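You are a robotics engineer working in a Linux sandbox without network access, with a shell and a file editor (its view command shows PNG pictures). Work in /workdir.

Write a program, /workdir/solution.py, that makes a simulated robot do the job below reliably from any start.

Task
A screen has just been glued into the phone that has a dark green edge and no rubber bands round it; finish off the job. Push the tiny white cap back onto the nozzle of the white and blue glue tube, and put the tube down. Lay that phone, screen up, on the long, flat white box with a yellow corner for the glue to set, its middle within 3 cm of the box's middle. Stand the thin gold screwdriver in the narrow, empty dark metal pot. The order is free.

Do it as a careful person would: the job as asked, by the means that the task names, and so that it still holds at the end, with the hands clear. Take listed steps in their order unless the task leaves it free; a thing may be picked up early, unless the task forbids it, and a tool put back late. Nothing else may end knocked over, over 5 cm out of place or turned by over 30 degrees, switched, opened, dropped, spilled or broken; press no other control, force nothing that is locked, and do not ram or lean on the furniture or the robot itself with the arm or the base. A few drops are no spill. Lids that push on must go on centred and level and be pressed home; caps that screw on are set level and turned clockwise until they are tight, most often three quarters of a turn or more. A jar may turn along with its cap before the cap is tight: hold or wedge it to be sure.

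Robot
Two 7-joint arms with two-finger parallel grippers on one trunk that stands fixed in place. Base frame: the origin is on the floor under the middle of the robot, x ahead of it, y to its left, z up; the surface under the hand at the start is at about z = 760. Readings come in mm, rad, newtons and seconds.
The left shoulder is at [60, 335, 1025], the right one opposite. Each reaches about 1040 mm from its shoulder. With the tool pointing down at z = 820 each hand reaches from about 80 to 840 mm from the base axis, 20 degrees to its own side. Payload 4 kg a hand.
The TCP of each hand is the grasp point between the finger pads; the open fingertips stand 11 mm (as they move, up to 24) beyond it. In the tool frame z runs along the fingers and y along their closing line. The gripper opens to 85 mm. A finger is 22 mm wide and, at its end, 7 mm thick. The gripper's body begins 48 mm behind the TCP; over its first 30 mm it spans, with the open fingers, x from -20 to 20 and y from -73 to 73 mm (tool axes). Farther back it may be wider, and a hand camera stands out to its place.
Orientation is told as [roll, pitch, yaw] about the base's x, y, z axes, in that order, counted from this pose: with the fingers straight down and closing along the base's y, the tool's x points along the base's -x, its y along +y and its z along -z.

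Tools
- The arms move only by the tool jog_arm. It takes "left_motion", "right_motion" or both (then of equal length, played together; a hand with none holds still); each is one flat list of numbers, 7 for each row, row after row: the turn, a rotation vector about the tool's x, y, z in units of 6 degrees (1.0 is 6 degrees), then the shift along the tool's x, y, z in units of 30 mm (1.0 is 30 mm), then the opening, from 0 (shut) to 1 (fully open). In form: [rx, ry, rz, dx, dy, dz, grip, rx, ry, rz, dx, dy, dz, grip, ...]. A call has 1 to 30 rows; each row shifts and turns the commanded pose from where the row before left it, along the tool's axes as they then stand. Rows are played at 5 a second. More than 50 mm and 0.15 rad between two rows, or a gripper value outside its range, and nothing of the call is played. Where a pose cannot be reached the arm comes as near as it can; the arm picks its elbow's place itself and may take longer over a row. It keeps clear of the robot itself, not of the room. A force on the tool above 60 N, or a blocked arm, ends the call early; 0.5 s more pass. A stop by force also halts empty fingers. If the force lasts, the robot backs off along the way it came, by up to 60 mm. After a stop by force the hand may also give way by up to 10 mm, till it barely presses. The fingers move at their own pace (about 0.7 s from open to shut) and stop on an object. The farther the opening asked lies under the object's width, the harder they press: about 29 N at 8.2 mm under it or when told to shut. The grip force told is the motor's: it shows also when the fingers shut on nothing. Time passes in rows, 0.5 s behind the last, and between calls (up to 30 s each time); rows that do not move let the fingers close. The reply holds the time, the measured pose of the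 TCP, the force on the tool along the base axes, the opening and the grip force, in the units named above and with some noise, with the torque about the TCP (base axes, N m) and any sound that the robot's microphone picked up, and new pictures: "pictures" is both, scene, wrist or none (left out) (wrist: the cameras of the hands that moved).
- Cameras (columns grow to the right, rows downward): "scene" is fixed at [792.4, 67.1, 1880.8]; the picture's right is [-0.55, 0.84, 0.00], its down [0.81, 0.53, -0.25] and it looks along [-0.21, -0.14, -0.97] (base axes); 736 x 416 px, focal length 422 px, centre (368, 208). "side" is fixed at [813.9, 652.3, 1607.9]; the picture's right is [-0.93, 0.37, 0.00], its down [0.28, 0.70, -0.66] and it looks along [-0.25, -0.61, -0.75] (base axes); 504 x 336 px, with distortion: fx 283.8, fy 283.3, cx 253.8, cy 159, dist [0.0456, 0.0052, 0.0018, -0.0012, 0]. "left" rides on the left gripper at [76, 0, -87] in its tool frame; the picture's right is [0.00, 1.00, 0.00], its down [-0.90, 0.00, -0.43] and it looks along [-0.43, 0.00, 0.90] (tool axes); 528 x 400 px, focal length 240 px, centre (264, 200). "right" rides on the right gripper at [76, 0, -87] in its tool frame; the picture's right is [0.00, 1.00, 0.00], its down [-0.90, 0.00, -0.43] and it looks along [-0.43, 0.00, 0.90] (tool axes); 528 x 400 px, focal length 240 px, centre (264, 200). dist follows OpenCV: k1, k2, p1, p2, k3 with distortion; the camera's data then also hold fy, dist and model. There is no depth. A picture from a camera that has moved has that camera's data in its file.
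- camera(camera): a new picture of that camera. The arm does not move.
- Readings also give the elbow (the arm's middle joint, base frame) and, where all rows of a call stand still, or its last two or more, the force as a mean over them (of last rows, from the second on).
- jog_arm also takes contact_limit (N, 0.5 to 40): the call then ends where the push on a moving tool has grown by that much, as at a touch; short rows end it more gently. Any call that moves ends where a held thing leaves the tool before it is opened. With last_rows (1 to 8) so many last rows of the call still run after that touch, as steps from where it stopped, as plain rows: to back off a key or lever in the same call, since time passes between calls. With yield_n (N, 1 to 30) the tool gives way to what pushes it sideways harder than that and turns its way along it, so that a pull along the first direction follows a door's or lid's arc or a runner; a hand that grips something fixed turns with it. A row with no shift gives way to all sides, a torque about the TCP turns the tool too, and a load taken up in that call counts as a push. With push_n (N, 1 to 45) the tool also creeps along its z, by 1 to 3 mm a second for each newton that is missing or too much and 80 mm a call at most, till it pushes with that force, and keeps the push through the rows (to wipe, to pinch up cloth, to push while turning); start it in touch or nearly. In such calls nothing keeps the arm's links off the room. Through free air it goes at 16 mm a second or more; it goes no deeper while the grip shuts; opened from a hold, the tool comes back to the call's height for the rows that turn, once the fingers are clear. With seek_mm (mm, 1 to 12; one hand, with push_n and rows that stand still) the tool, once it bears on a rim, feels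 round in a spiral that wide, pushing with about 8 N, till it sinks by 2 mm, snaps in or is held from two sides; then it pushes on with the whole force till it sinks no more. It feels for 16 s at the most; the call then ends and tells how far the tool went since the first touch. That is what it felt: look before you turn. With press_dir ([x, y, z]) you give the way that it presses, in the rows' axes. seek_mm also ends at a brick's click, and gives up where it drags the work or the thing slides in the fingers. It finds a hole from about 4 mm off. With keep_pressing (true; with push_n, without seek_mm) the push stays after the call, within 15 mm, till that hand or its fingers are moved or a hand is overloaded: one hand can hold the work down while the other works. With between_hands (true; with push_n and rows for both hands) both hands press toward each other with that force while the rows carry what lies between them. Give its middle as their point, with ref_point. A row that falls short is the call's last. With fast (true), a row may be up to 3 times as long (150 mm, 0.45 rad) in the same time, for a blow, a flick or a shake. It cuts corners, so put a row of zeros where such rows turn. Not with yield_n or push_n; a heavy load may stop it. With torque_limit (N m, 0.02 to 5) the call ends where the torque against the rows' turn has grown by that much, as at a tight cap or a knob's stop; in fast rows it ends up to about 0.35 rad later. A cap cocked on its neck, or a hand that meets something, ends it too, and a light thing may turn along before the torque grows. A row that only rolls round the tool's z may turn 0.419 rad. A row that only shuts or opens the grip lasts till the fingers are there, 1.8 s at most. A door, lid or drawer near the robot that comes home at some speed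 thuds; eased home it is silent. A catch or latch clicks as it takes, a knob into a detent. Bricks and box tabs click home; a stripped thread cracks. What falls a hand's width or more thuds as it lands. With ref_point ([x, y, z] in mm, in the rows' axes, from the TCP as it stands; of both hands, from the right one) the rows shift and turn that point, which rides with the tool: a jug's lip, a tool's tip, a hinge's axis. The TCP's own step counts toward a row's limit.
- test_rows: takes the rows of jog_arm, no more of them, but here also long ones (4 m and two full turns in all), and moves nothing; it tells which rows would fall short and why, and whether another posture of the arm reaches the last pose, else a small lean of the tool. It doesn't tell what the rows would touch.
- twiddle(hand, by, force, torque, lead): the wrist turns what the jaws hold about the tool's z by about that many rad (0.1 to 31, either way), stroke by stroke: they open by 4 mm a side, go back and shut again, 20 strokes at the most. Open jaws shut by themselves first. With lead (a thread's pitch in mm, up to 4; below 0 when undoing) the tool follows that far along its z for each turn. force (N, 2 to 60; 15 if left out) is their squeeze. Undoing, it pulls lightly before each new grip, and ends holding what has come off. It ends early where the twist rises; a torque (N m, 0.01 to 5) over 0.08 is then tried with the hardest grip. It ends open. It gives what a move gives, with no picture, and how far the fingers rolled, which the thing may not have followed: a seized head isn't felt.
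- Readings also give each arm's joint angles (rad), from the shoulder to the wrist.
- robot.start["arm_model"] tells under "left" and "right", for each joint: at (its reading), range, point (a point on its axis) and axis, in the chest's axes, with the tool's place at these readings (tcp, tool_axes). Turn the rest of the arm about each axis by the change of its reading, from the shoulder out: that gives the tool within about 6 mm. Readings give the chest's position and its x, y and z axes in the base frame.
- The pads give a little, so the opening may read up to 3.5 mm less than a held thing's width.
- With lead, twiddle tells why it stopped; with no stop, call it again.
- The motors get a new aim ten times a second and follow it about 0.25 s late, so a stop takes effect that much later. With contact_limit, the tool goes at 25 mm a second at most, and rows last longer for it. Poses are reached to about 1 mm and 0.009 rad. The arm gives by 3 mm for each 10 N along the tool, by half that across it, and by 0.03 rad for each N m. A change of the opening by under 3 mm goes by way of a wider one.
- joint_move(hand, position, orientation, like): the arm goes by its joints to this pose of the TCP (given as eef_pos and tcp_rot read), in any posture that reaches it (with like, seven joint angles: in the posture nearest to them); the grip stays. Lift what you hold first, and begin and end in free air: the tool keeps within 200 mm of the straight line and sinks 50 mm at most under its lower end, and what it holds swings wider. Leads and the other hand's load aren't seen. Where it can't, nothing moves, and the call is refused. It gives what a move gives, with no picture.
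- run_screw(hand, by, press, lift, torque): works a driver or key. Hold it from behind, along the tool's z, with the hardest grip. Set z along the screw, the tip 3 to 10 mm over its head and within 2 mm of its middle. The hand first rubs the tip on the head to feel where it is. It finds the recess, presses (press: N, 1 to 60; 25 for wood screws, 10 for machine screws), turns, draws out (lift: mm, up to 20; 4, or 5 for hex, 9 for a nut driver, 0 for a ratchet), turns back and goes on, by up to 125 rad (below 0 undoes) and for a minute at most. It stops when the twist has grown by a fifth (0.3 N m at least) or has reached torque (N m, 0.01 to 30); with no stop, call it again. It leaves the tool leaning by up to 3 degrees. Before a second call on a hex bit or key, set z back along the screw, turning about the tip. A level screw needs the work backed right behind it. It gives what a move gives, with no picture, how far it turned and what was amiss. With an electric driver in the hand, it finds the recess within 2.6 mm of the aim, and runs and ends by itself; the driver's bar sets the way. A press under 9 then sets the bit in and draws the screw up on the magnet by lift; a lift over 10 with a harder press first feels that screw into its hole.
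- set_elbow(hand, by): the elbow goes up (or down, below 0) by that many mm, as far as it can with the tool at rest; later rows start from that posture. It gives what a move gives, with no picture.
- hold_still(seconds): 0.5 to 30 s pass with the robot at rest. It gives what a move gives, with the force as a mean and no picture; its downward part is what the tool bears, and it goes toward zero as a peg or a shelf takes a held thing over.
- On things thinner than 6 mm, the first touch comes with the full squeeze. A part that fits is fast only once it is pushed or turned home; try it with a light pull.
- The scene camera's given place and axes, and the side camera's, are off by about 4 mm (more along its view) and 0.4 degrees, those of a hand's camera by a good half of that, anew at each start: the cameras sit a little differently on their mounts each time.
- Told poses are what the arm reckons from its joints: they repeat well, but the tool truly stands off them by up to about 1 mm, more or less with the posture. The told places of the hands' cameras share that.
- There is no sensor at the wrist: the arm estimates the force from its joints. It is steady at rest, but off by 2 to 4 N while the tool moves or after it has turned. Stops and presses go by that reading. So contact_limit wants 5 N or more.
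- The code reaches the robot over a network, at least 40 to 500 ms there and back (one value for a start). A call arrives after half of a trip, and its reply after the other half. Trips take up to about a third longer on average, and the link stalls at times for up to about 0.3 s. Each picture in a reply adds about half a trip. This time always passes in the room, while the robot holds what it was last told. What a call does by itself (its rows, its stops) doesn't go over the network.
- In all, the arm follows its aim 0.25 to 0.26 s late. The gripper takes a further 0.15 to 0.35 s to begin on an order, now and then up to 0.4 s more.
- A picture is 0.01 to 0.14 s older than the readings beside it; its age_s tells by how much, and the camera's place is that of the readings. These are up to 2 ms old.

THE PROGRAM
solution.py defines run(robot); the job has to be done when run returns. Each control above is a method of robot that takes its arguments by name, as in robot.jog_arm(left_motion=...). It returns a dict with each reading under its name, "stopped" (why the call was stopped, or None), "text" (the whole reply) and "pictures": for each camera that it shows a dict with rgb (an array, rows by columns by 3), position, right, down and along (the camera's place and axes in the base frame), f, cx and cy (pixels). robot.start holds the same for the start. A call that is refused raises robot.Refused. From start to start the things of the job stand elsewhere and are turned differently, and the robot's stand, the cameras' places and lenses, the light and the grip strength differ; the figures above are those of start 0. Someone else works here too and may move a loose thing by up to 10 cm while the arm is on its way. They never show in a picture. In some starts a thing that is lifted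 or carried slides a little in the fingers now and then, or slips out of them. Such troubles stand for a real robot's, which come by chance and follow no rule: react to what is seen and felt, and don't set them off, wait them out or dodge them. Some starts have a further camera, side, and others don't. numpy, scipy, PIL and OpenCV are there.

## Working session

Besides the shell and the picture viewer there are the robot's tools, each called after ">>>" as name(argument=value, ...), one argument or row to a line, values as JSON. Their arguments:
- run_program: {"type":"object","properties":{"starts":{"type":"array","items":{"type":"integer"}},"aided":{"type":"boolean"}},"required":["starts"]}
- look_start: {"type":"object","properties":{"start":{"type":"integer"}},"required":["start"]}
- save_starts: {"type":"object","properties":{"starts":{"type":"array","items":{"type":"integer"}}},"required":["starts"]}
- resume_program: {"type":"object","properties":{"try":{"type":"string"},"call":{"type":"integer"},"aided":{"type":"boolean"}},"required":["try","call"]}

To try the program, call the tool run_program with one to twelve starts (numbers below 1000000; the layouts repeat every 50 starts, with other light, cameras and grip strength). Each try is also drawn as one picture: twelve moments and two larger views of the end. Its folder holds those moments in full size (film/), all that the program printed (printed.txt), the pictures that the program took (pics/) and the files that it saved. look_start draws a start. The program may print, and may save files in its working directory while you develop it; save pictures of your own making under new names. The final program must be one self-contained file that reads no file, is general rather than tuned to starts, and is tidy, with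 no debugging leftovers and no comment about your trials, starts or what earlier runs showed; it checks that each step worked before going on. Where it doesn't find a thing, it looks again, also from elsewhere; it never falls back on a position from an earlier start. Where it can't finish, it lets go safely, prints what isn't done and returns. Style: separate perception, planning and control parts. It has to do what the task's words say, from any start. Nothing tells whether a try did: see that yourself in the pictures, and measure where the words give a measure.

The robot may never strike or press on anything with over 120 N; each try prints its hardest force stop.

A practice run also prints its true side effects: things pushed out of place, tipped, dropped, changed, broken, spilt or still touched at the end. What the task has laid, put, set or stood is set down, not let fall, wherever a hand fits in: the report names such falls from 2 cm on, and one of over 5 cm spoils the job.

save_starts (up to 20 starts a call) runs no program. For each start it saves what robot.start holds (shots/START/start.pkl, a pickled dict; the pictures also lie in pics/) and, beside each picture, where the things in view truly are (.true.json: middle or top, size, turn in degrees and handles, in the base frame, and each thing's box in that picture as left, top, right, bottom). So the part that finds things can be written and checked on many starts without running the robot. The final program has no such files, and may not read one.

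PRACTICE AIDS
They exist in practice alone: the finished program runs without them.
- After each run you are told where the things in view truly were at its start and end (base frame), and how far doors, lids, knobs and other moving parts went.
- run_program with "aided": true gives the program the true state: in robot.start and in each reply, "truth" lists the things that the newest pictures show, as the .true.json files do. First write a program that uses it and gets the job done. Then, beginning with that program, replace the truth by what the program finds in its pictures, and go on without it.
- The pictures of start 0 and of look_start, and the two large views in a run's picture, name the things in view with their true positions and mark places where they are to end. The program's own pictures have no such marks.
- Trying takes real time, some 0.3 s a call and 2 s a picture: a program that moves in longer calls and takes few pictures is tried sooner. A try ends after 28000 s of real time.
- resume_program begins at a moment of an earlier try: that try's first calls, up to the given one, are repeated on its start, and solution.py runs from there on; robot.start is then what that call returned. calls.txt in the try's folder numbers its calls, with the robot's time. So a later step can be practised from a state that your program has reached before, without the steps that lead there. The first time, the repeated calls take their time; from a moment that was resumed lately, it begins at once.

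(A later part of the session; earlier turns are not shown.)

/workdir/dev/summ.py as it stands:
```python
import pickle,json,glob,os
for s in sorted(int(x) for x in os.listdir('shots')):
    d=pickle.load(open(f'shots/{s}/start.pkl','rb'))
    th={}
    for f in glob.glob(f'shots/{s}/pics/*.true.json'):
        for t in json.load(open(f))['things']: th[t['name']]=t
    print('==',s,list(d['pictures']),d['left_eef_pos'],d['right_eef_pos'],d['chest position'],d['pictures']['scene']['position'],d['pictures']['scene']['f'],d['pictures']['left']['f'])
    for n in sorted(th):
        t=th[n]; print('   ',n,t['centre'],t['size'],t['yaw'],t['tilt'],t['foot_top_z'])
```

```bash
cd /workdir; python3 dev/summ.py | tail -n +191 | grep -v "==" | awk '{$1=$1};1' | cut -c1-60 | head -80; cat > dev/mont.py <<'E'
import sys,cv2,numpy as np
def mont(files,out,cols=3,scale=1.0,labels=None):
    ims=[cv2.imread(f) if isinstance(f,str) else f for f in files]
    ims=[cv2.resize(i,None,fx=scale,fy=scale,interpolation=cv2.INTER_CUBIC if scale>1 else cv2.INTER_AREA) for i in ims]
    h=max(i.shape[0] for i in ims);w=max(i.shape[1] for i in ims)
    rows=(len(ims)+cols-1)//cols
    M=np.zeros((rows*h,cols*w,3),np.uint8)
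    for k,i in enumerate(ims):
        r,c=divmod(k,cols);M[r*h:r*h+i.shape[0],c*w:c*w+i.shape[1]]=i
        if labels: cv2.putText(M,str(labels[k]),(c*w+4,r*h+16),0,0.55,(0,255,255),1,cv2.LINE_AA)
    cv2.imwrite(out,M)
if __name__=='__main__':
    mont(sys.argv[4:],sys.argv[1],int(sys.argv[2]),float(sys.argv[3]),[f.split('/')[-1][:-4] if 'shots' not in f else f.split('/')[1] for f in sys.argv[4:]])
E
python3 dev/mont.py dev/m1.png 3 0.9 $(for s in 1 2 3 4 5 6 7 8 9 10 11 12; do echo shots/$s/pics/000_scene.png; done)
python3 dev/mont.py dev/m2.png 4 0.9 $(for s in 1 2 3 4 5 6 7 8 9 10 11 12; do echo shots/$s/pics/000_right.png; done)
```

```text
glue cap [630.0, -250.0, 769.0] [11.0, 11.0, 18.0] -90.0 0 [
glue tube [649.0, -161.0, 768.0] [42.0, 24.0, 102.0] -90.0 8
green phone [602.0, -41.0, 764.0] [158.0, 74.0, 8.0] -90.0 0
pentalobe screwdriver [750.0, 82.0, 764.0] [100.0, 7.0, 8.0]
screen box [616.0, 348.0, 769.0] [190.0, 95.0, 18.0] -56.0 0
steel pot [764.0, -178.0, 795.0] [32.0, 32.0, 70.0] -85.0 0 
watch display [620.0, -380.0, 764.0] [40.0, 34.0, 9.0] -90.0
glue tube [750.0, -111.0, 768.0] [42.0, 24.0, 102.0] -90.0 8
green phone [877.0, 79.0, 764.0] [158.0, 74.0, 8.0] -90.0 0 
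pentalobe screwdriver [742.0, 25.0, 764.0] [100.0, 7.0, 8.0]
screen box [812.0, 423.0, 769.0] [190.0, 95.0, 18.0] -71.0 0
steel pot [662.0, -390.0, 795.0] [32.0, 32.0, 70.0] 77.0 0 [
glue cap [630.0, -200.0, 769.0] [11.0, 11.0, 18.0] -90.0 0 [
glue tube [649.0, -111.0, 768.0] [42.0, 24.0, 102.0] -90.0 8
green phone [613.0, 8.0, 764.0] [158.0, 74.0, 8.0] -90.0 0 [
pentalobe screwdriver [569.0, 148.0, 764.0] [100.0, 7.0, 8.0
screen box [692.0, 446.0, 769.0] [190.0, 95.0, 18.0] -163.0 
steel pot [762.0, -123.0, 795.0] [32.0, 32.0, 70.0] -147.0 0
watch display [620.0, -330.0, 764.0] [40.0, 34.0, 9.0] -90.0
glue tube [650.0, -61.0, 768.0] [42.0, 24.0, 102.0] -90.0 84
green phone [759.0, 130.0, 764.0] [158.0, 74.0, 8.0] -90.0 0
pentalobe screwdriver [619.0, 226.0, 764.0] [100.0, 7.0, 8.0
screen box [779.0, 382.0, 769.0] [190.0, 95.0, 18.0] -23.0 0
steel pot [707.0, -418.0, 795.0] [32.0, 32.0, 70.0] -11.0 0 
glue tube [750.0, -61.0, 768.0] [42.0, 24.0, 102.0] -90.0 84
green phone [799.0, 72.0, 764.0] [158.0, 74.0, 8.0] -90.0 0 
pentalobe screwdriver [672.0, 168.0, 764.0] [100.0, 7.0, 8.0
screen box [873.0, 367.0, 769.0] [190.0, 95.0, 18.0] 117.0 0
steel pot [771.0, -273.0, 795.0] [32.0, 32.0, 70.0] -107.0 0
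glue cap [680.0, -200.0, 769.0] [11.0, 11.0, 18.0] -90.0 0 [
glue tube [700.0, -111.0, 768.0] [42.0, 24.0, 102.0] -90.0 8
green phone [829.0, 99.0, 764.0] [158.0, 74.0, 8.0] -90.0 0 
pentalobe screwdriver [600.0, -202.0, 764.0] [100.0, 7.0, 8.
screen box [712.0, 315.0, 769.0] [190.0, 95.0, 18.0] -160.0 
steel pot [670.0, -272.0, 795.0] [32.0, 32.0, 70.0] 92.0 0 [
watch display [670.0, -330.0, 764.0] [40.0, 34.0, 9.0] -90.0
glue cap [680.0, -150.0, 769.0] [11.0, 11.0, 18.0] -90.0 0 [
glue tube [700.0, -61.0, 768.0] [42.0, 24.0, 102.0] -90.0 84
green phone [671.0, 134.0, 764.0] [158.0, 74.0, 8.0] -90.0 0
pentalobe screwdriver [806.0, 83.0, 764.0] [100.0, 7.0, 8.0]
screen box [771.0, 496.0, 769.0] [190.0, 95.0, 18.0] -109.0 
steel pot [731.0, -190.0, 795.0] [32.0, 32.0, 70.0] -153.0 0
watch display [670.0, -280.0, 764.0] [40.0, 34.0, 9.0] -90.0
glue cap [680.0, -150.0, 769.0] [11.0, 11.0, 18.0] -90.0 0 [
glue tube [700.0, -61.0, 768.0] [42.0, 24.0, 102.0] -90.0 84
green phone [794.0, 128.0, 764.0] [158.0, 74.0, 8.0] -90.0 0
pentalobe screwdriver [807.0, 6.0, 764.0] [100.0, 7.0, 8.0] 
screen box [642.0, 366.0, 769.0] [190.0, 95.0, 18.0] 44.0 0 
steel pot [591.0, -232.0, 795.0] [32.0, 32.0, 70.0] 140.0 0 
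glue tube [749.0, -111.0, 768.0] [42.0, 24.0, 102.0] -90.0 8
green phone [697.0, 79.0, 764.0] [158.0, 74.0, 8.0] -90.0 0 
pentalobe screwdriver [838.0, -195.0, 764.0] [100.0, 7.0, 8.
screen box [755.0, 274.0, 769.0] [190.0, 95.0, 18.0] -36.0 0
steel pot [879.0, -429.0, 795.0] [32.0, 32.0, 70.0] 172.0 0 
```

View /workdir/dev/m1.png

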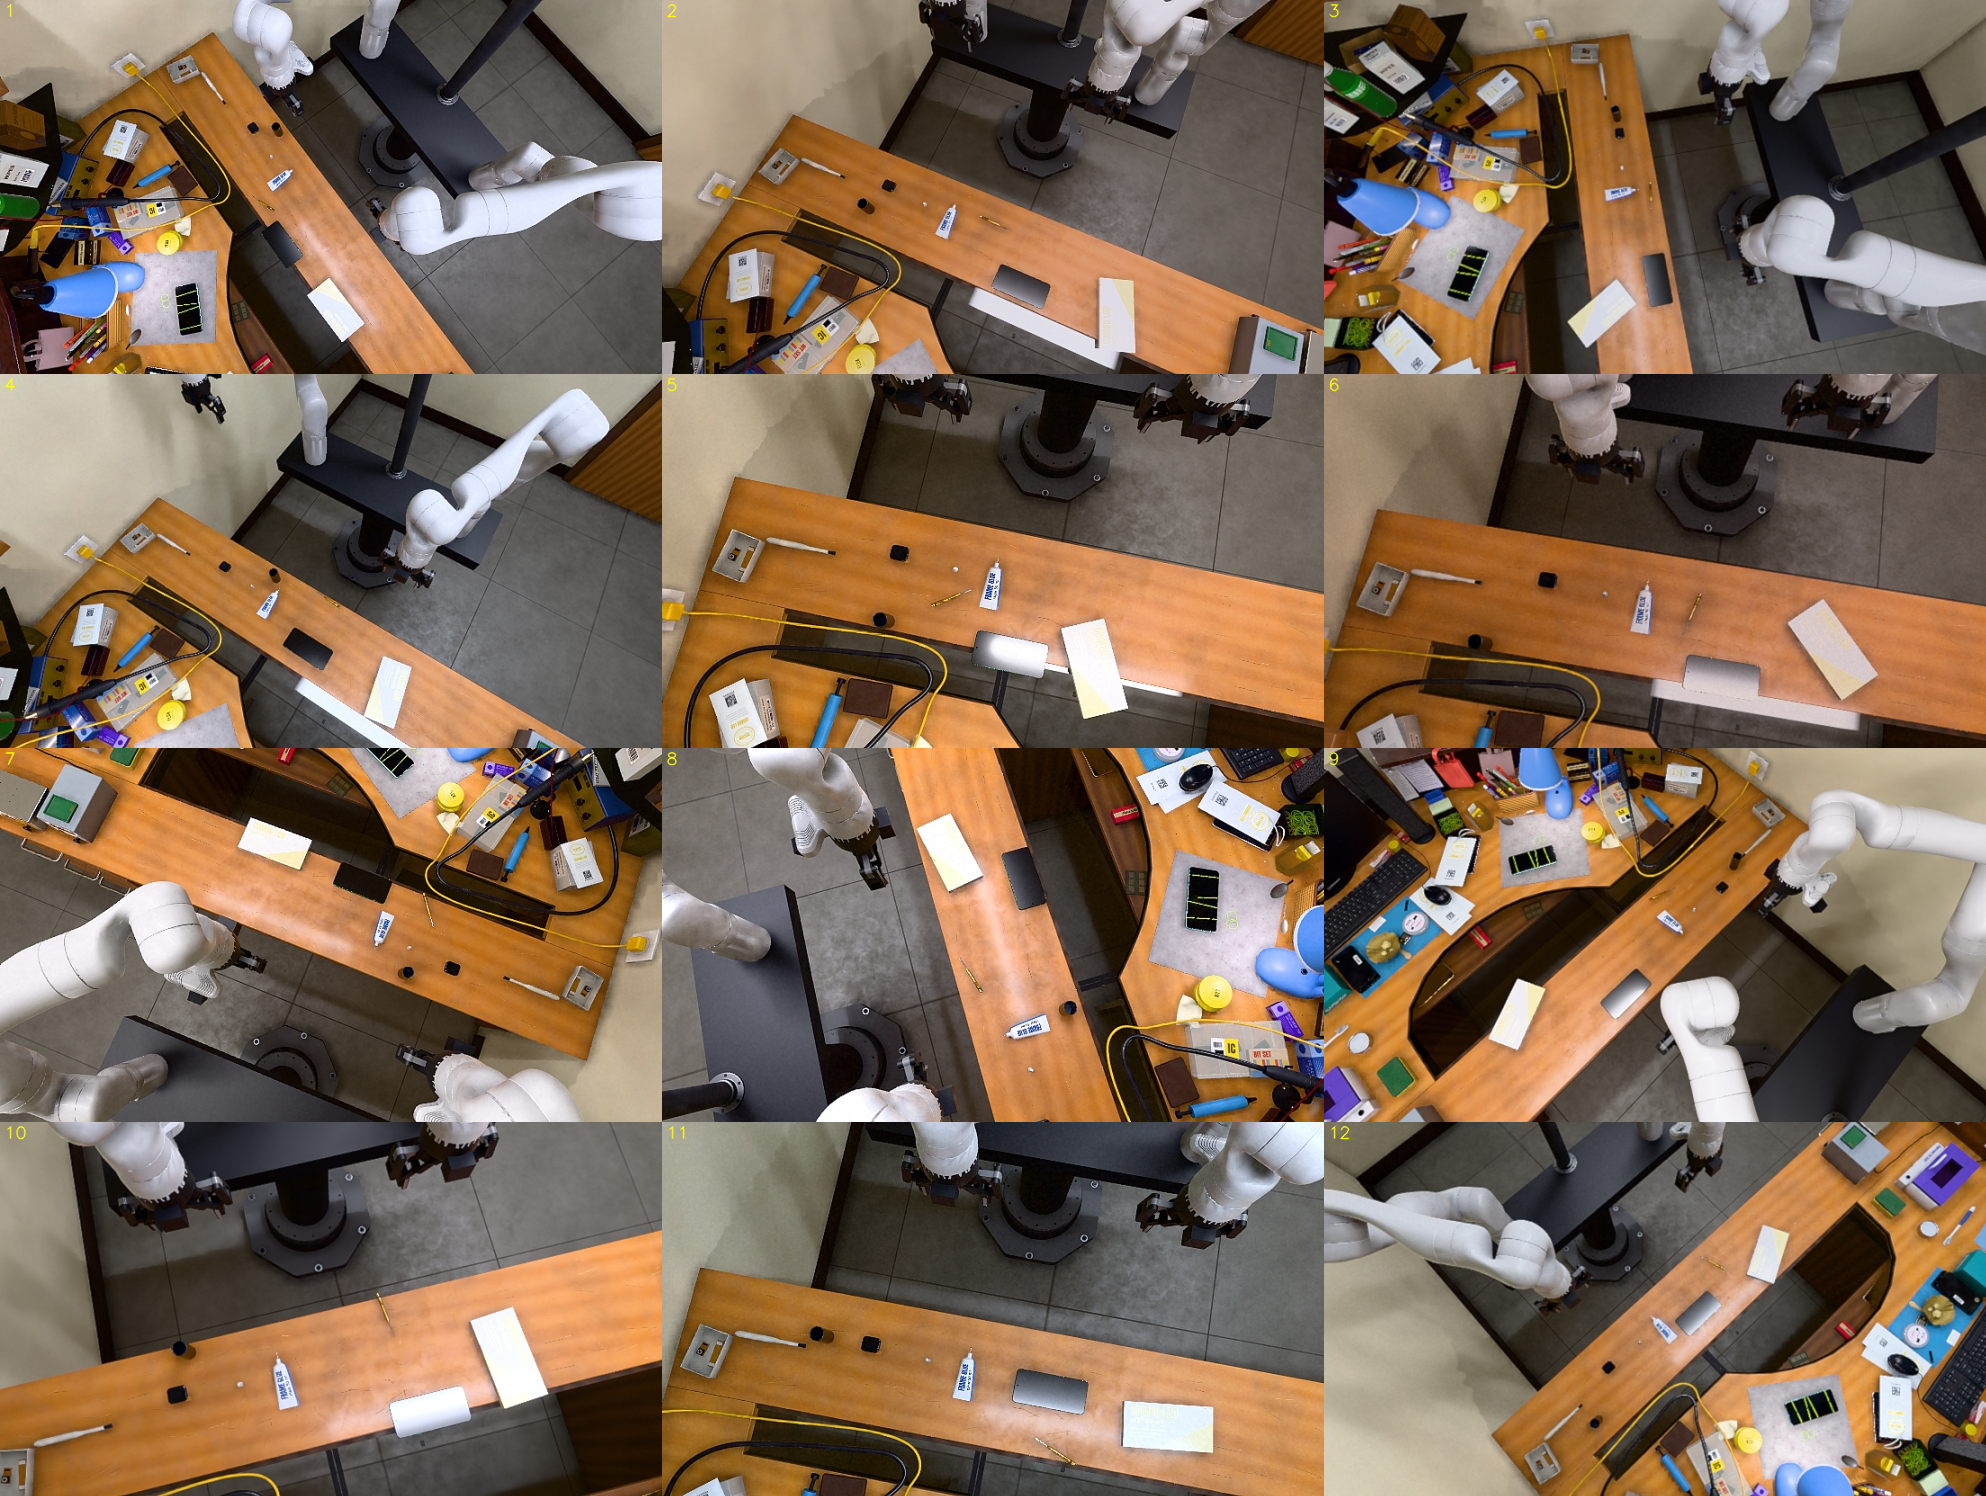

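View /workdir/dev/m2.png

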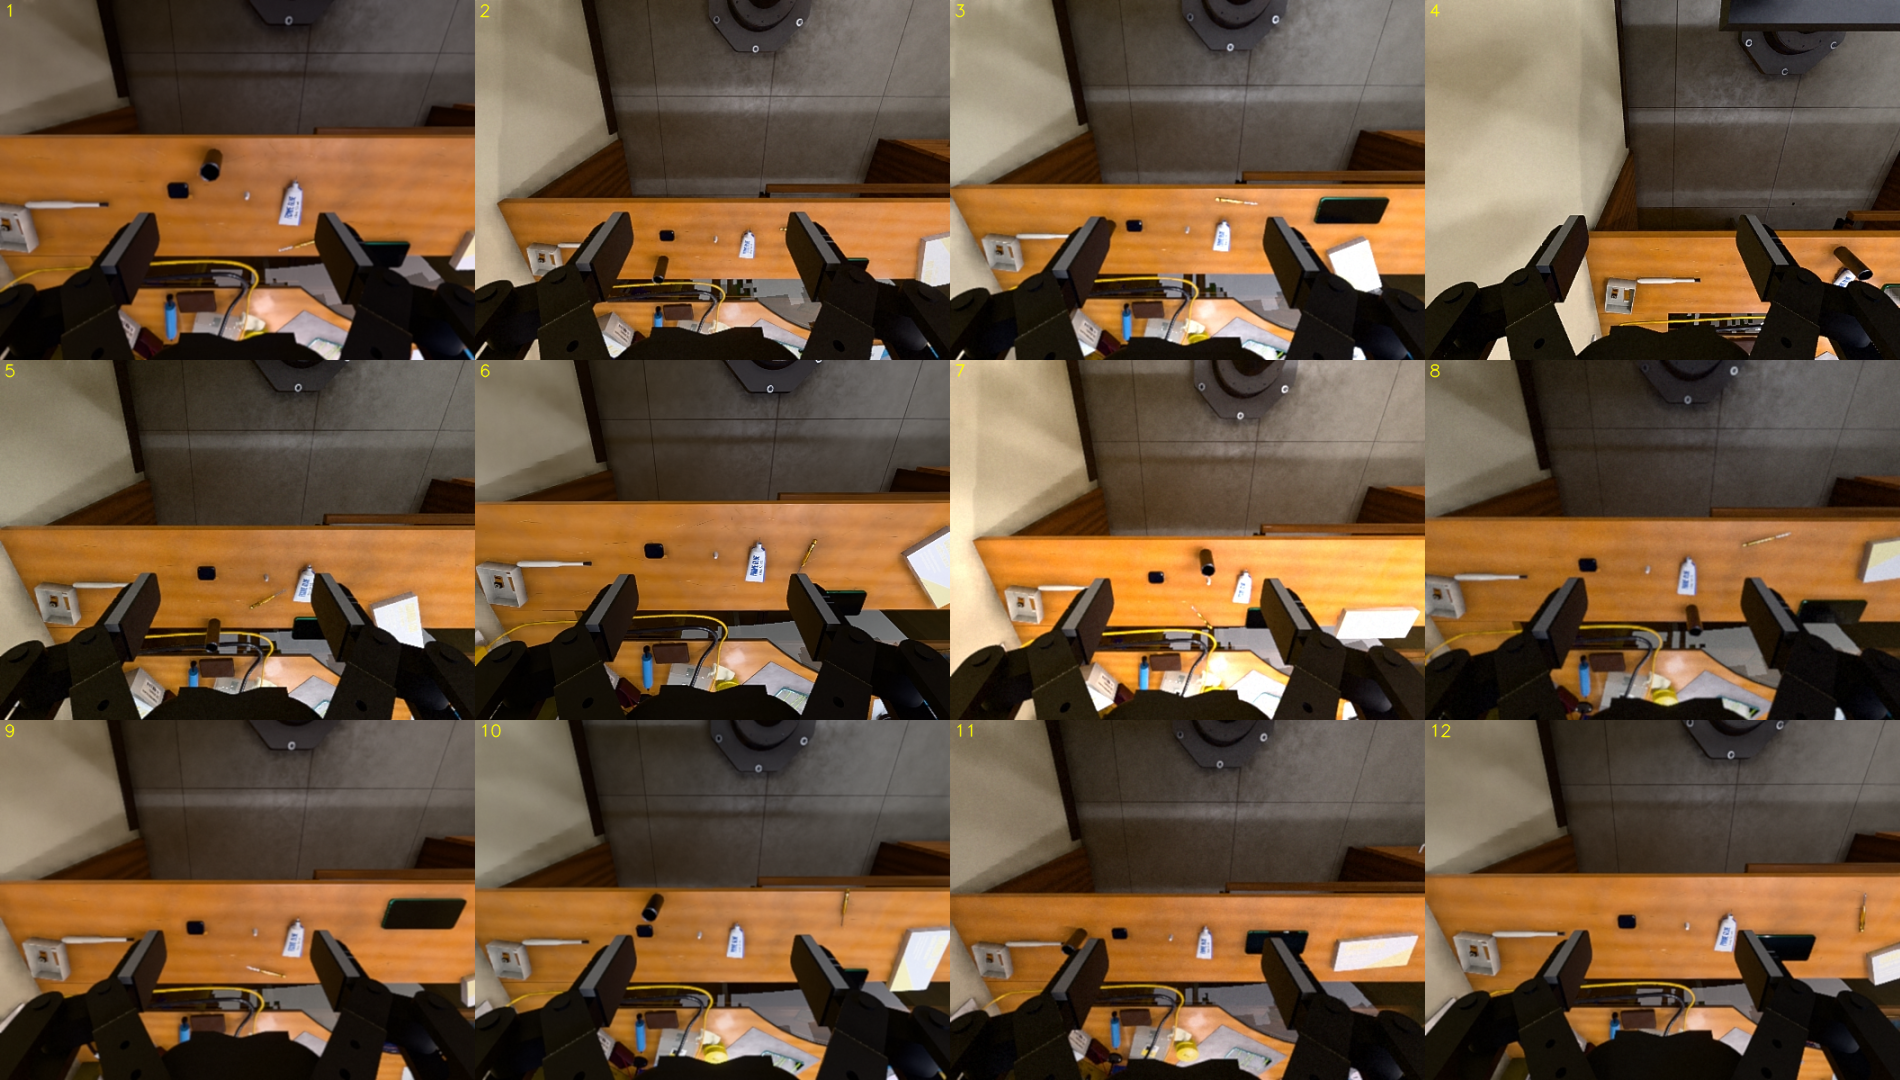

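```bash
cd /workdir; cat > dev/lib0.py <<'E'
import numpy as np, cv2, pickle, time
from scipy.spatial.transform import Rotation as Rot
R0=np.diag([-1.,1.,-1.])
def rpy2R(r): return Rot.from_euler('xyz',r).as_matrix()@R0
def R2rpy(R): return Rot.from_matrix(R@R0.T).as_euler('xyz')
def rv(v): return Rot.from_rotvec(v).as_matrix()
def Rd(yaw=0,pitch=0,roll=0): return rpy2R(np.radians([roll,pitch,yaw]))
class Bot:
    def __init__(s,robot):
        s.r=robot; s.last=robot.start; s.grip={h:min(1,robot.start[h+'_finger_gap']/85) for h in('left','right')}; s.n=0
        s.truth={t['name']:t for t in robot.start.get('truth',[])}
    def pose(s,h): return np.array(s.last[h+'_eef_pos'],float),rpy2R(s.last[h+'_tcp_rot'])
    def upd(s,r):
        if 'left_eef_pos' in r or 'right_eef_pos' in r: s.last={**s.last,**r}
        for t in r.get('truth',[]) or []: s.truth[t['name']]=t
        return r
    def rows(s,h,p,R,g=None,step=40,astep=.13,n=None):
        p0,R0_=s.pose(h); p=np.array(p,float)
        w=Rot.from_matrix(R0_.T@R).as_rotvec()
        n=n or max(1,int(np.ceil(max(np.linalg.norm(p-p0)/step,np.linalg.norm(w)/astep))))
        g=s.grip[h] if g is None else g; s.grip[h]=g
        out=[]
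        for i in range(n):
            Ri=R0_@rv(w*i/n)
            out.append([*(w/n/np.radians(6)),*(Ri.T@(p-p0)/n/30),g])
        return out
    def move(s,h,p,R,g=None,step=40,pics='none',**kw):
        rows=s.rows(h,p,R,g,step)
        for i in range(0,len(rows),30):
            r=s.upd(s.r.jog_arm(**{h+'_motion':[float(x) for row in rows[i:i+30] for x in row]},pictures=pics,**kw))
            if r['stopped']: break
        q,Q=s.pose(h)
        print(h,'to',np.round(p,1),'err',np.round(q-p,1),np.round(Rot.from_matrix(Q@R.T).as_rotvec(),3),'F',r[h+'_wrist_force'],'gap',r[h+'_finger_gap'],r[h+'_grip_force'],r['stopped'])
        return r
    def snap(s,c,name=None):
        r=s.upd(s.r.camera(camera=c)); p=r['pictures'][c]
        p=dict(p); p['state']={k:v for k,v in s.last.items() if k not in('pictures','text','arm_model')}; p['truth']=r.get('truth')
        name=name or f'{s.n:02d}_{c}'; s.n+=1
        pickle.dump(p,open(name+'.pkl','wb'))
        return p
E
cat dev/lib0.py > solution.py; cat >> solution.py <<'E'
def run(robot):
    b=Bot(robot)
    T=b.truth; print(T)
    cap=np.array(T['glue cap']['centre']); tube=np.array(T['glue tube']['centre'])
    r=b.move('right',cap+[0,0,120],Rd()); print(r['text']); print(list(r))
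    r=robot.camera(camera='right'); print(r['text']); print(list(r))
    b.move('right',cap+[0,0,40],Rd()); b.snap('right')
    b.move('right',cap+[0,0,10],Rd()); b.snap('right')
    b.move('right',cap+[0,0,80],Rd())
    b.move('right',tube+[-30,0,80],Rd())
    b.move('right',tube+[-30,0,30],Rd()); b.snap('right')
    b.move('right',tube+[-30,0,80],Rd())
    b.move('right',tube+[-50,0,60],Rd(yaw=80)); b.snap('right')
    b.move('right',tube+[-50,0,30],Rd(yaw=80)); b.snap('right')
    b.move('right',tube+[-50,0,100],Rd())
    p=np.array(T['steel pot']['centre'])
    b.move('right',p+[40,0,100],Rd()); b.snap('right')
    p=np.array(T['pentalobe screwdriver']['centre'])
    b.move('left',p+[0,0,100],Rd(yaw=32)); 
    b.move('left',p+[0,0,30],Rd(yaw=32)); b.snap('left')
    p=np.array(T['green phone']['centre'])
    b.move('left',p+[0,0,100],Rd()); b.snap('left')
    p=np.array(T['screen box']['centre'])
    b.move('left',p+[0,0,120],Rd()); b.snap('left')
    r=robot.hold_still(seconds=1); print(r['text'])
    r=robot.test_rows(left_motion=[0,0,0,-10,0,0,1]); print(r)
E
```

```text
(no output)
```

>>> run_program(
  starts=[0],
  aided=true,
)

```text
start 0: the program ran to its end; ended at 38 s after 27 calls; force stops 0; side effects: none; picture: runs/003_start0/film.png
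truly, at the start (base frame, mm): glue tube middle [650.0, -61.0, 768.0], turned -90.0 degrees; green phone middle [713.0, 58.0, 764.0], turned -90.0 degrees; screen box middle [724.0, 353.0, 769.0], turned -76.0 degrees; pentalobe screwdriver middle [593.0, 131.0, 764.0], turned 122.0 degrees; steel pot middle [708.0, -428.0, 795.0], turned -37.0 degrees; glue cap middle [630.0, -150.0, 769.0], turned -90.0 degrees; watch display middle [620.0, -280.0, 764.0], turned -90.0 degrees
truly, at the end (base frame, mm): glue tube middle [650.0, -61.0, 768.0], turned -90.0 degrees; green phone middle [713.0, 58.0, 764.0], turned -90.0 degrees; screen box middle [724.0, 353.0, 769.0], turned -76.0 degrees; pentalobe screwdriver middle [593.0, 131.0, 764.0], turned 122.0 degrees; steel pot middle [708.0, -428.0, 795.0], turned -37.0 degrees; board brush middle [650.0, -499.0, 766.0], turned 0.0 degrees; connector board middle [703.0, -609.0, 766.0], turned -6.0 degrees; solder sucker plunger middle [918.0, -334.0, 772.0], slid to -0.0 (shut 0.0, open 24.0); air hose middle [949.0, -395.0, 780.0]; watch display middle [620.0, -280.0, 764.0], turned -90.0 degrees; camera parts box middle [700.0, -625.0, 772.0], turned -10.0 degrees; camera module middle [697.0, -641.0, 767.0], turned -14.0 degrees; soldering iron cord middle [966.0, -316.0, 794.0]; soldering iron plug middle [840.0, -688.0, 850.0], turned 180.0 degrees; phone pouch middle [937.0, -270.0, 767.0], turned -87.0 degrees; packed small screen middle [1015.0, -500.0, 823.0], turned -52.0 degrees
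truly, parts that move: solder sucker plunger slides from 0 (shut) to 24 (open) mm: -0 at the start, -0 to -0 on the way, -0 at the end
m and 0.0 rad; no clear posture reaches the last pose from here)', 'truth': [{'name': 'glue tube', 'centre': [650.0, -61.0, 768.0], 'size': [42.0, 24.0, 102.0], 'yaw': -90.0, 'tilt': 84, 'foot_top_z': [749.0, 788.0]}, {'name': 'green phone', 'centre': [713.0, 58.0, 764.0], 'size': [158.0, 74.0, 8.0], 'yaw': -90.0, 'tilt': 0, 'foot_top_z': [760.0, 768.0]}, {'name': 'screen box', 'centre': [724.0, 353.0, 769.0], 'size': [190.0, 95.0, 18.0], 'yaw': -76.0, 'tilt': 0, 'foot_top_z': [760.0, 778.0]}, {'name': 'pentalobe screwdriver', 'centre': [593.0, 131.0, 764.0], 'size': [100.0, 7.0, 8.0], 'yaw': 122.0, 'tilt': 0, 'foot_top_z': [760.0, 768.0]}, {'name': 'steel pot', 'centre': [708.0, -428.0, 795.0], 'size': [32.0, 32.0, 70.0], 'yaw': -37.0, 'tilt': 0, 'foot_top_z': [760.0, 830.0]}, {'name': 'board brush', 'centre': [650.0, -499.0, 766.0], 'size': [14.0, 12.0, 159.0], 'yaw': 0.0, 'tilt': 90, 'foot_top_z': [760.0, 772.0]}, {'name': 'connector board', 'centre': [703.0, -609.0, 766.0], 'size': [60.0, 16.0, 4.0], 'yaw': -6.0, 'tilt': 0, 'foot_top_z': [764.0, 768.0]}, {'name': 'solder sucker plunger', 'centre': [918.0, -334.0, 772.0], 'moves': 'slides', 'axis': [0.99, -0.1, 0.0], 'now': -0.0, 'shut_open': [0.0, 24.0]}, {'name': 'air hose', 'centre': [949.0, -395.0, 780.0], 'corners': [[1180.0, -566.0, 780.0], [891.0, -150.0, 767.0], [850.0, -164.0, 766.0], [962.0, -621.0, 766.0]], 'top_z': 860.0}, {'name': 'watch display', 'centre': [620.0, -280.0, 764.0], 'size': [40.0, 34.0, 9.0], 'yaw': -90.0, 'tilt': 0, 'foot_top_z': [760.0, 769.0]}, {'name': 'camera parts box', 'centre': [700.0, -625.0, 772.0], 'size': [100.0, 70.0, 25.0], 'yaw': -10.0, 'tilt':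 0, 'foot_top_z': [760.0, 785.0]}, {'name': 'camera module', 'centre': [697.0, -641.0, 767.0], 'size': [30.0, 16.0, 7.0], 'yaw': -14.0, 'tilt': 0, 'foot_top_z': [764.0, 771.0]}, {'name': 'soldering iron cord', 'centre': [966.0, -316.0, 794.0], 'corners': [[1352.0, -364.0, 896.0], [1008.0, -150.0, 790.0], [808.0, -176.0, 763.0], [841.0, -678.0, 810.0]], 'top_z': 901.0}, {'name': 'soldering iron plug', 'centre': [840.0, -688.0, 850.0], 'size': [36.0, 40.0, 43.0], 'yaw': 180.0, 'tilt': 90, 'foot_top_z': [830.0, 870.0]}, {'name': 'phone pouch', 'centre': [937.0, -270.0, 767.0], 'size': [95.0, 70.0, 14.0], 'yaw': -87.0, 'tilt': 0, 'foot_top_z': [760.0, 774.0]}, {'name': 'packed small screen', 'centre': [1015.0, -500.0, 823.0], 'size': [71.0, 126.0, 6.0], 'yaw': -52.0, 'tilt': 0, 'foot_top_z': [820.0, 826.0]}], 'pictures': {}}
```

```bash
cd /workdir/runs/003_start0; ls . pics film; cut -c1-330 printed.txt | head -90; cat calls.txt | cut -c1-200 | head -8; cd /workdir; python3 dev/mont.py dev/m1.png 3 1.25 runs/003_start0/pics/*right.png runs/003_start0/pics/*left.png
```

```text
.:
00_right.pkl
01_right.pkl
02_right.pkl
03_right.pkl
04_right.pkl
05_right.pkl
06_left.pkl
07_left.pkl
08_left.pkl
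calls.txt
film
film.png
pics
printed.txt
solution.py

film:
00_0s.png
01_5s.png
02_5s.png
03_11s.png
04_16s.png
05_16s.png
06_24s.png
07_24s.png
08_30s.png
09_35s.png
10_35s.png
11_38s.png

pics:
000_left.json
000_left.png
000_right.json
000_right.png
000_scene.json
000_scene.png
000_side.json
000_side.png
002_right.json
002_right.png
005_right.json
005_right.png
007_right.json
007_right.png
012_right.json
012_right.png
016_right.json
016_right.png
018_right.json
018_right.png
022_right.json
022_right.png
026_left.json
026_left.png
028_left.json
028_left.png
031_left.json
031_left.png
{'glue tube': {'name': 'glue tube', 'centre': [650.0, -61.0, 768.0], 'size': [42.0, 24.0, 102.0], 'yaw': -90.0, 'tilt': 84, 'foot_top_z': [749.0, 788.0]}, 'green phone': {'name': 'green phone', 'centre': [713.0, 58.0, 764.0], 'size': [158.0, 74.0, 8.0], 'yaw': -90.0, 'tilt': 0, 'foot_top_z': [760.0, 768.0]}, 'screen box': {'name
right to [ 630. -150.  889.] err [-0.5 -0.4  0.9] [0. 0. 0.] F [0.2, 0.8, -0.1] gap 85.1 0.0 None
time_s: 2.5
left_eef_pos: [416.3, 196.0, 1074.7]
left_tcp_rot: [0.0, -0.003, 0.002]
left_wrist_force: [0.8, 1.0, -1.5]
left_ft_torque: [-0.15, 0.12, 0.09]
left_finger_gap: 85.1
left_grip_force: 0.1
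left_joint angles: [0.016, 0.194, -0.419, 1.569, 0.08, 1.393, 2.697]
left_elbow: [138.0, 335.0, 1438.0]
right_eef_pos: [629.5, -150.4, 889.9]
right_tcp_rot: [0.0, 0.0, 0.0]
right_wrist_force: [0.2, 0.8, -0.1]
right_ft_torque: [-0.17, -0.09, 0.03]
right_finger_gap: 85.1
right_grip_force: 0.0
right_joint angles: [0.005, 0.911, -0.681, 1.121, 0.545, 1.281, 2.505]
right_elbow: [390.0, -335.1, 1285.9]
right joints allow a turn about the tool's z of: [6.283, -0.698]
chest position: [0.0, 0.0, 1024.7]
chest axes: [[1.0, 0.0, 0.0], [0.0, 1.0, 0.0], [0.0, 0.0, 1.0]]
['stopped', 'text', 'time_s', 'left_eef_pos', 'left_tcp_rot', 'left_wrist_force', 'left_ft_torque', 'left_finger_gap', 'left_grip_force', 'left_joint angles', 'left_elbow', 'right_eef_pos', 'right_tcp_rot', 'right_wrist_force', 'right_ft_torque', 'right_finger_gap', 'right_grip_force', 'right_joint angles', 'right_elbow', "right
taken
['stopped', 'text', 'taken', 'truth', 'pictures']
right to [ 630. -150.  809.] err [ 0.4 -0.2 -1.2] [0. 0. 0.] F [1.5, 0.8, -0.5] gap 85.1 0.0 None
right to [ 630. -150.  779.] err [0.5 1.  0.4] [ 0.    -0.002  0.   ] F [-0.3, 1.5, -0.6] gap 85.1 0.0 None
right to [ 630. -150.  849.] err [-0.5 -0.8  0.3] [ 0.002 -0.002  0.   ] F [0.4, -1.1, -0.9] gap 85.1 0.0 None
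right to [620. -61. 848.] err [ 0.3  0.1 -1.5] [-0.004  0.002  0.   ] F [0.6, 0.9, -0.5] gap 85.1 0.1 None
right to [620. -61. 798.] err [-0.6  0.2  0.9] [-0.002  0.003  0.002] F [1.1, 1.3, 0.2] gap 85.1 0.1 None
right to [620. -61. 848.] err [ 0.1  0.1 -0.4] [ 0.002 -0.003  0.   ] F [0.3, 0.6, -0.8] gap 85.1 0.1 None
right to [600. -61. 828.] err [ 3.5 -0.2  4. ] [ 0.004  0.001 -0.326] F [-2.4, 2.7, 0.9] gap 85.1 0.1 None
right to [600. -61. 798.] err [ 3.3 -1.3 33.2] [ 0.004  0.001 -0.326] F [-2.0, 2.9, 1.1] gap 85.1 0.1 None
right to [600. -61. 868.] err [ 0.4 -0.3  0.5] [ 0.002 -0.003 -0.003] F [0.8, 0.2, -1.3] gap 85.1 0.0 None
right to [ 748. -428.  895.] err [0.6 0.4 1. ] [0.004 0.    0.003] F [0.4, 1.2, -0.3] gap 85.1 0.0 None
left to [593. 131. 864.] err [ 0.2 -0.1  0.8] [0.001 0.003 0.   ] F [2.9, 0.2, -2.5] gap 85.1 0.1 None
left to [593. 131. 794.] err [ 0.5 -0.1 -1.1] [0. 0. 0.] F [2.2, 0.2, -0.8] gap 85.1 0.0 None
left to [713.  58. 864.] err [-0.3  0.7  0.2] [-0.002 -0.004 -0.001] F [-1.9, 0.0, 0.4] gap 85.1 0.1 None
left to [724. 353. 889.] err [-0.6 -0.8  0.7] [-0.003 -0.004 -0.001] F [0.3, 0.4, -0.3] gap 85.1 0.1 None
time_s: 37.4
left_eef_pos: [723.4, 352.8, 890.0]
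left_tcp_rot: [0.002, -0.001, 0.0]
left_wrist_force: [1.1, -1.6, 0.0]
left_mean force: [1.24, -1.84, 0.02]
left_ft_torque: [0.29, 0.26, 0.11]
left_finger_gap: 85.1
left_grip_force: 0.1
left_joint angles: [-0.145, 1.025, -0.358, 0.735, 0.311, 1.417, 3.047]
left_elbow: [413.9, 388.0, 1245.0]
right_eef_pos: [748.6, -427.3, 895.0]
right_tcp_rot: [-0.002, -0.004, 0.002]
right_wrist_force: [0.3, 1.0, 0.6]
right_mean force: [0.44, 1.12, 0.52]
right_ft_torque: [-0.12, 0.0, 0.1]
right_finger_gap: 85.1
right_grip_force: 0.0
right_joint angles: [-0.309, 1.34, -1.621, 0.422, 1.524, 1.798, 3.018]
right_elbow: [444.9, -466.0, 1127.0]
chest position: [0.0, 0.0, 1024.7]
chest axes: [[1.0, 0.0, 0.0], [0.0, 1.0, 0.0], [0.0, 0.0, 1.0]]
{'stopped': None, 'text': 'left hand would fall short: row 1 (row 1: joint 7 at its end (1 is at the shoulder); short by 256.0 mm and 0.0 rad; no clear posture reaches the last pose from here)', 'left hand would fall short': 'row 1 (row 1: joint 7 at its end (1 is at the shoulder); short by 256.0 mm and 0.0 rad; no clear posture
1 2.5 s jog_arm
2 2.8 s camera
3 5.1 s jog_arm
4 5.4 s camera
5 6.6 s jog_arm
6 6.9 s camera
7 8.3 s jog_arm
8 9.8 s jog_arm
```

View /workdir/dev/m1.png

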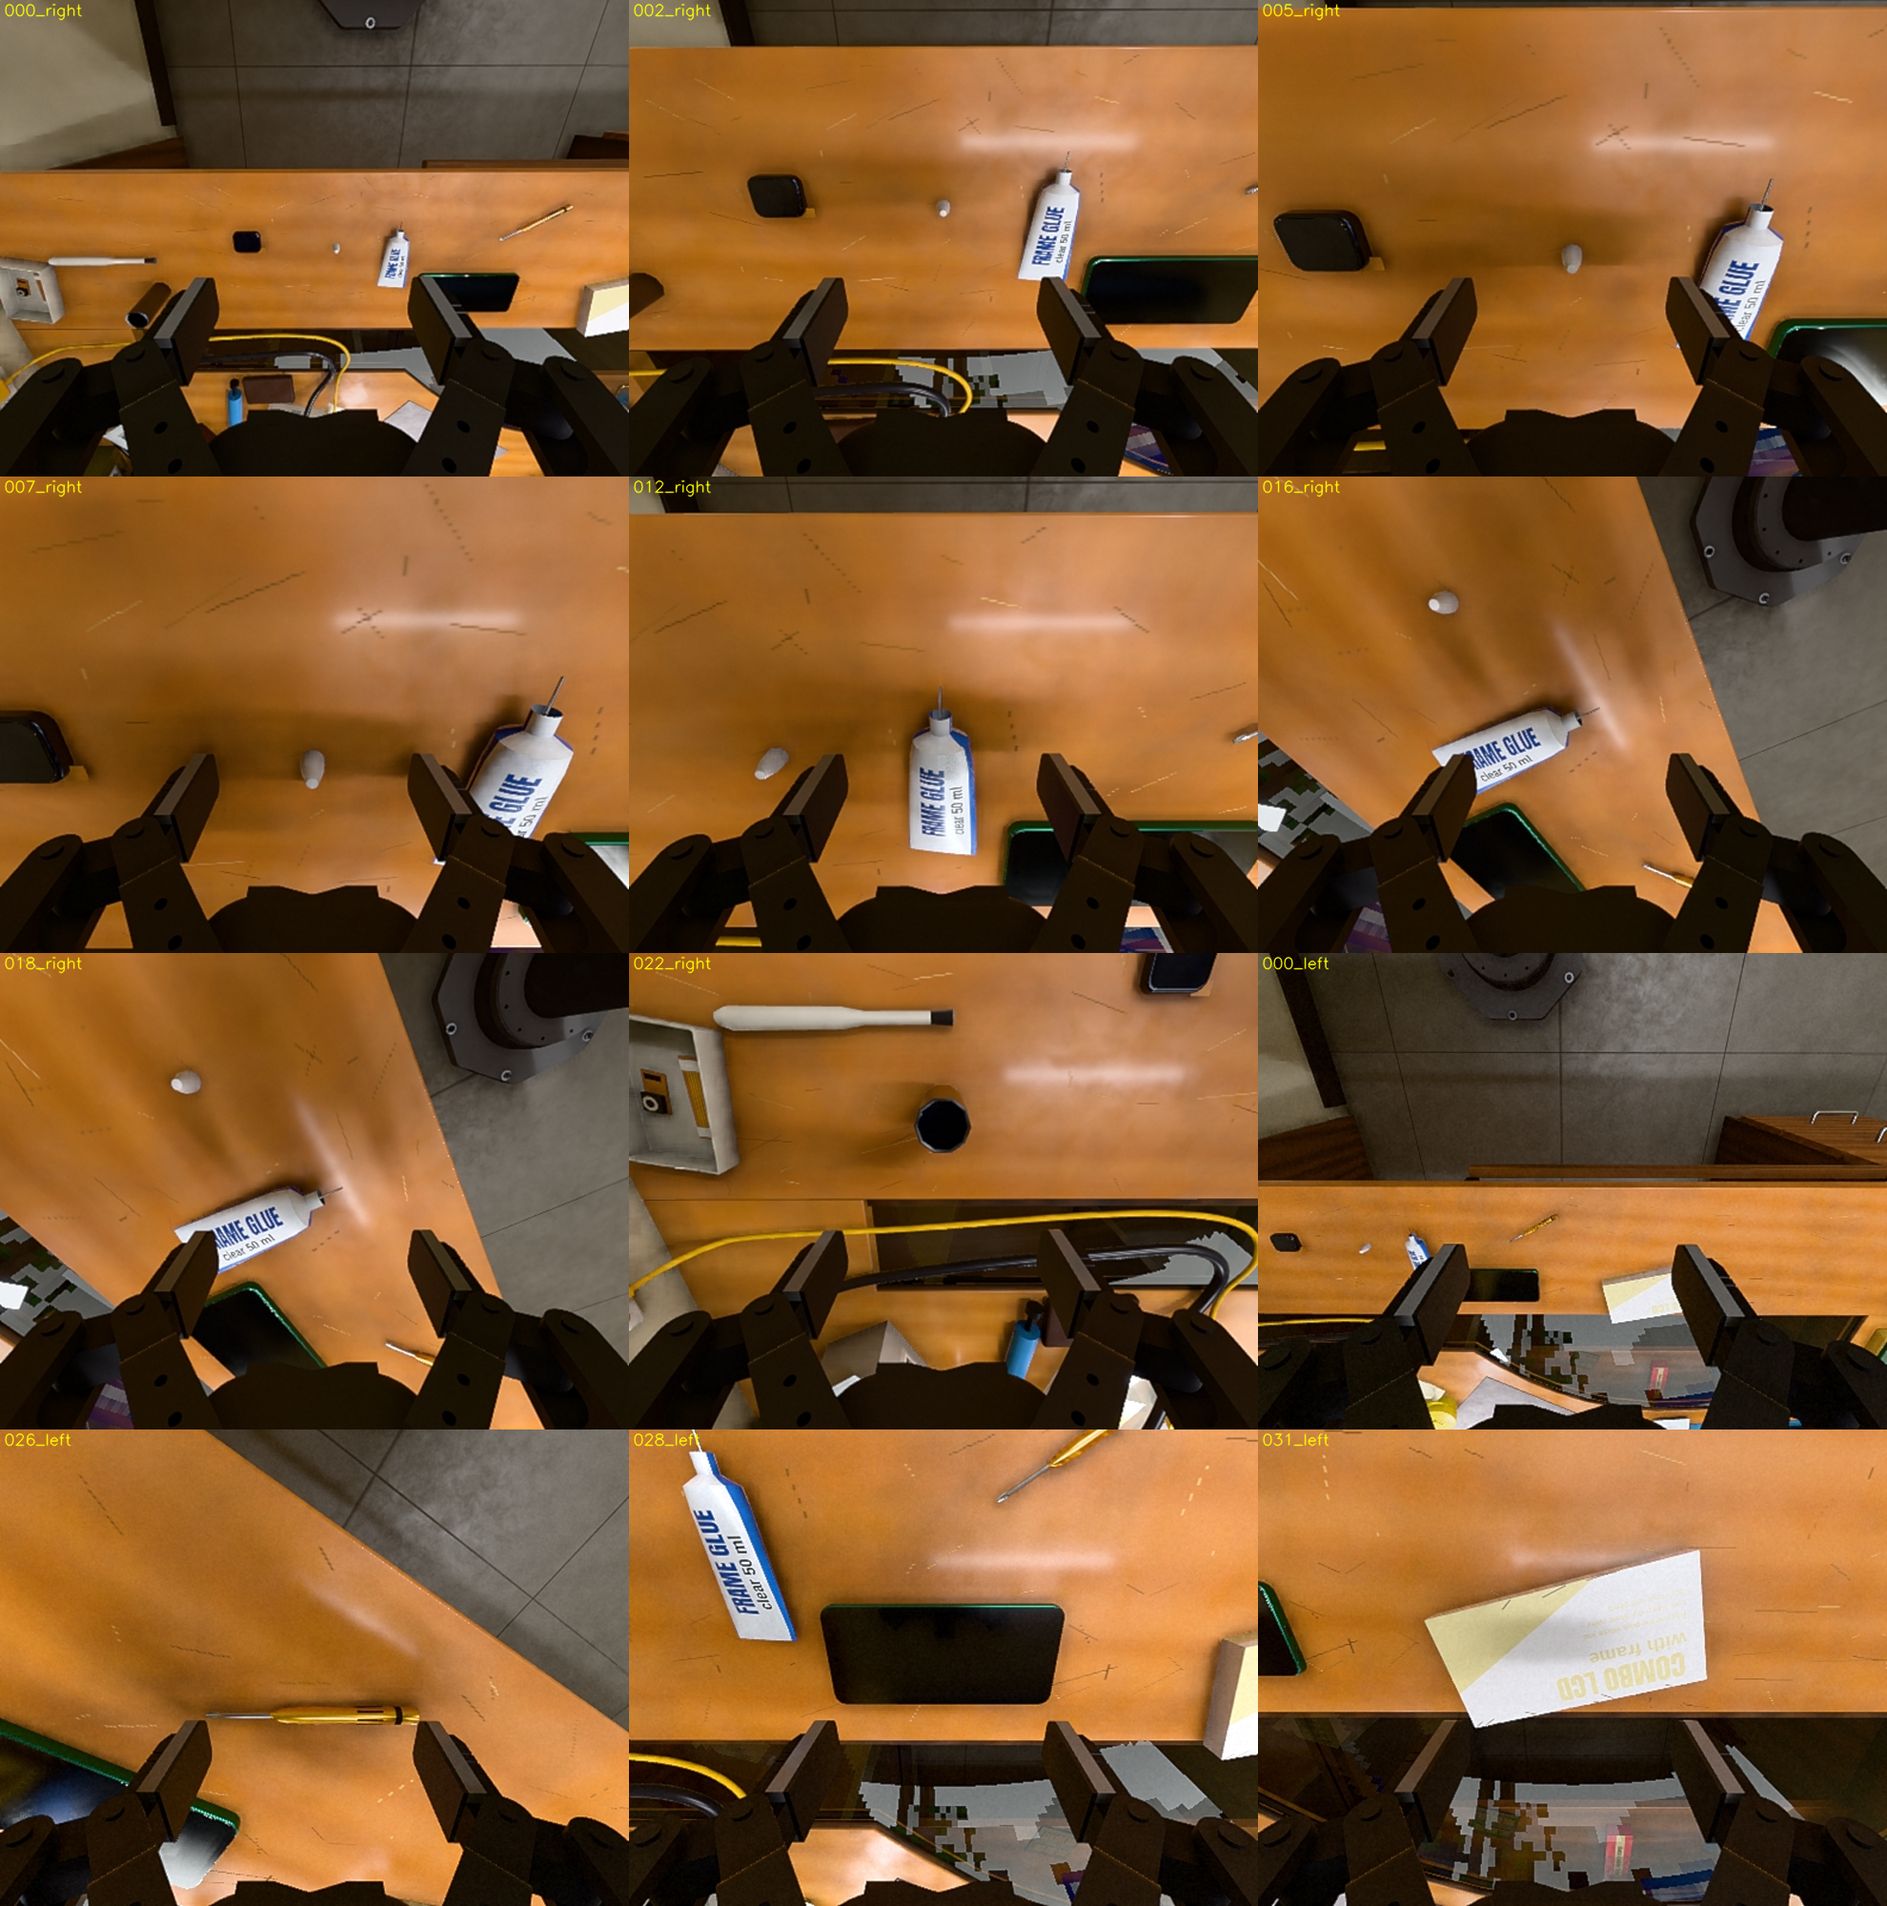

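```bash
cd /workdir; cat > dev/crop.py <<'E'
import sys,cv2,numpy as np
sys.path.insert(0,'dev')
from mont import mont
def crop(f,x,y,r,S=480):
    im=cv2.imread(f) if isinstance(f,str) else f
    M=np.array([[S/(2*r),0,S/2-x*S/(2*r)],[0,S/(2*r),S/2-y*S/(2*r)]])
    return cv2.warpAffine(im,M,(S,S),flags=cv2.INTER_CUBIC)
E
python3 -c "
import sys; sys.path.insert(0,'dev')
from crop import *
d='runs/003_start0/pics/'
mont([crop(d+'007_right.png',262,245,30),crop(d+'007_right.png',455,200,45),crop(d+'012_right.png',262,210,45),crop(d+'012_right.png',262,250,85),crop(d+'016_right.png',260,205,40),crop(d+'026_left.png',265,240,100)],'dev/m1.png',3)
"
```

```text
(no output)
```

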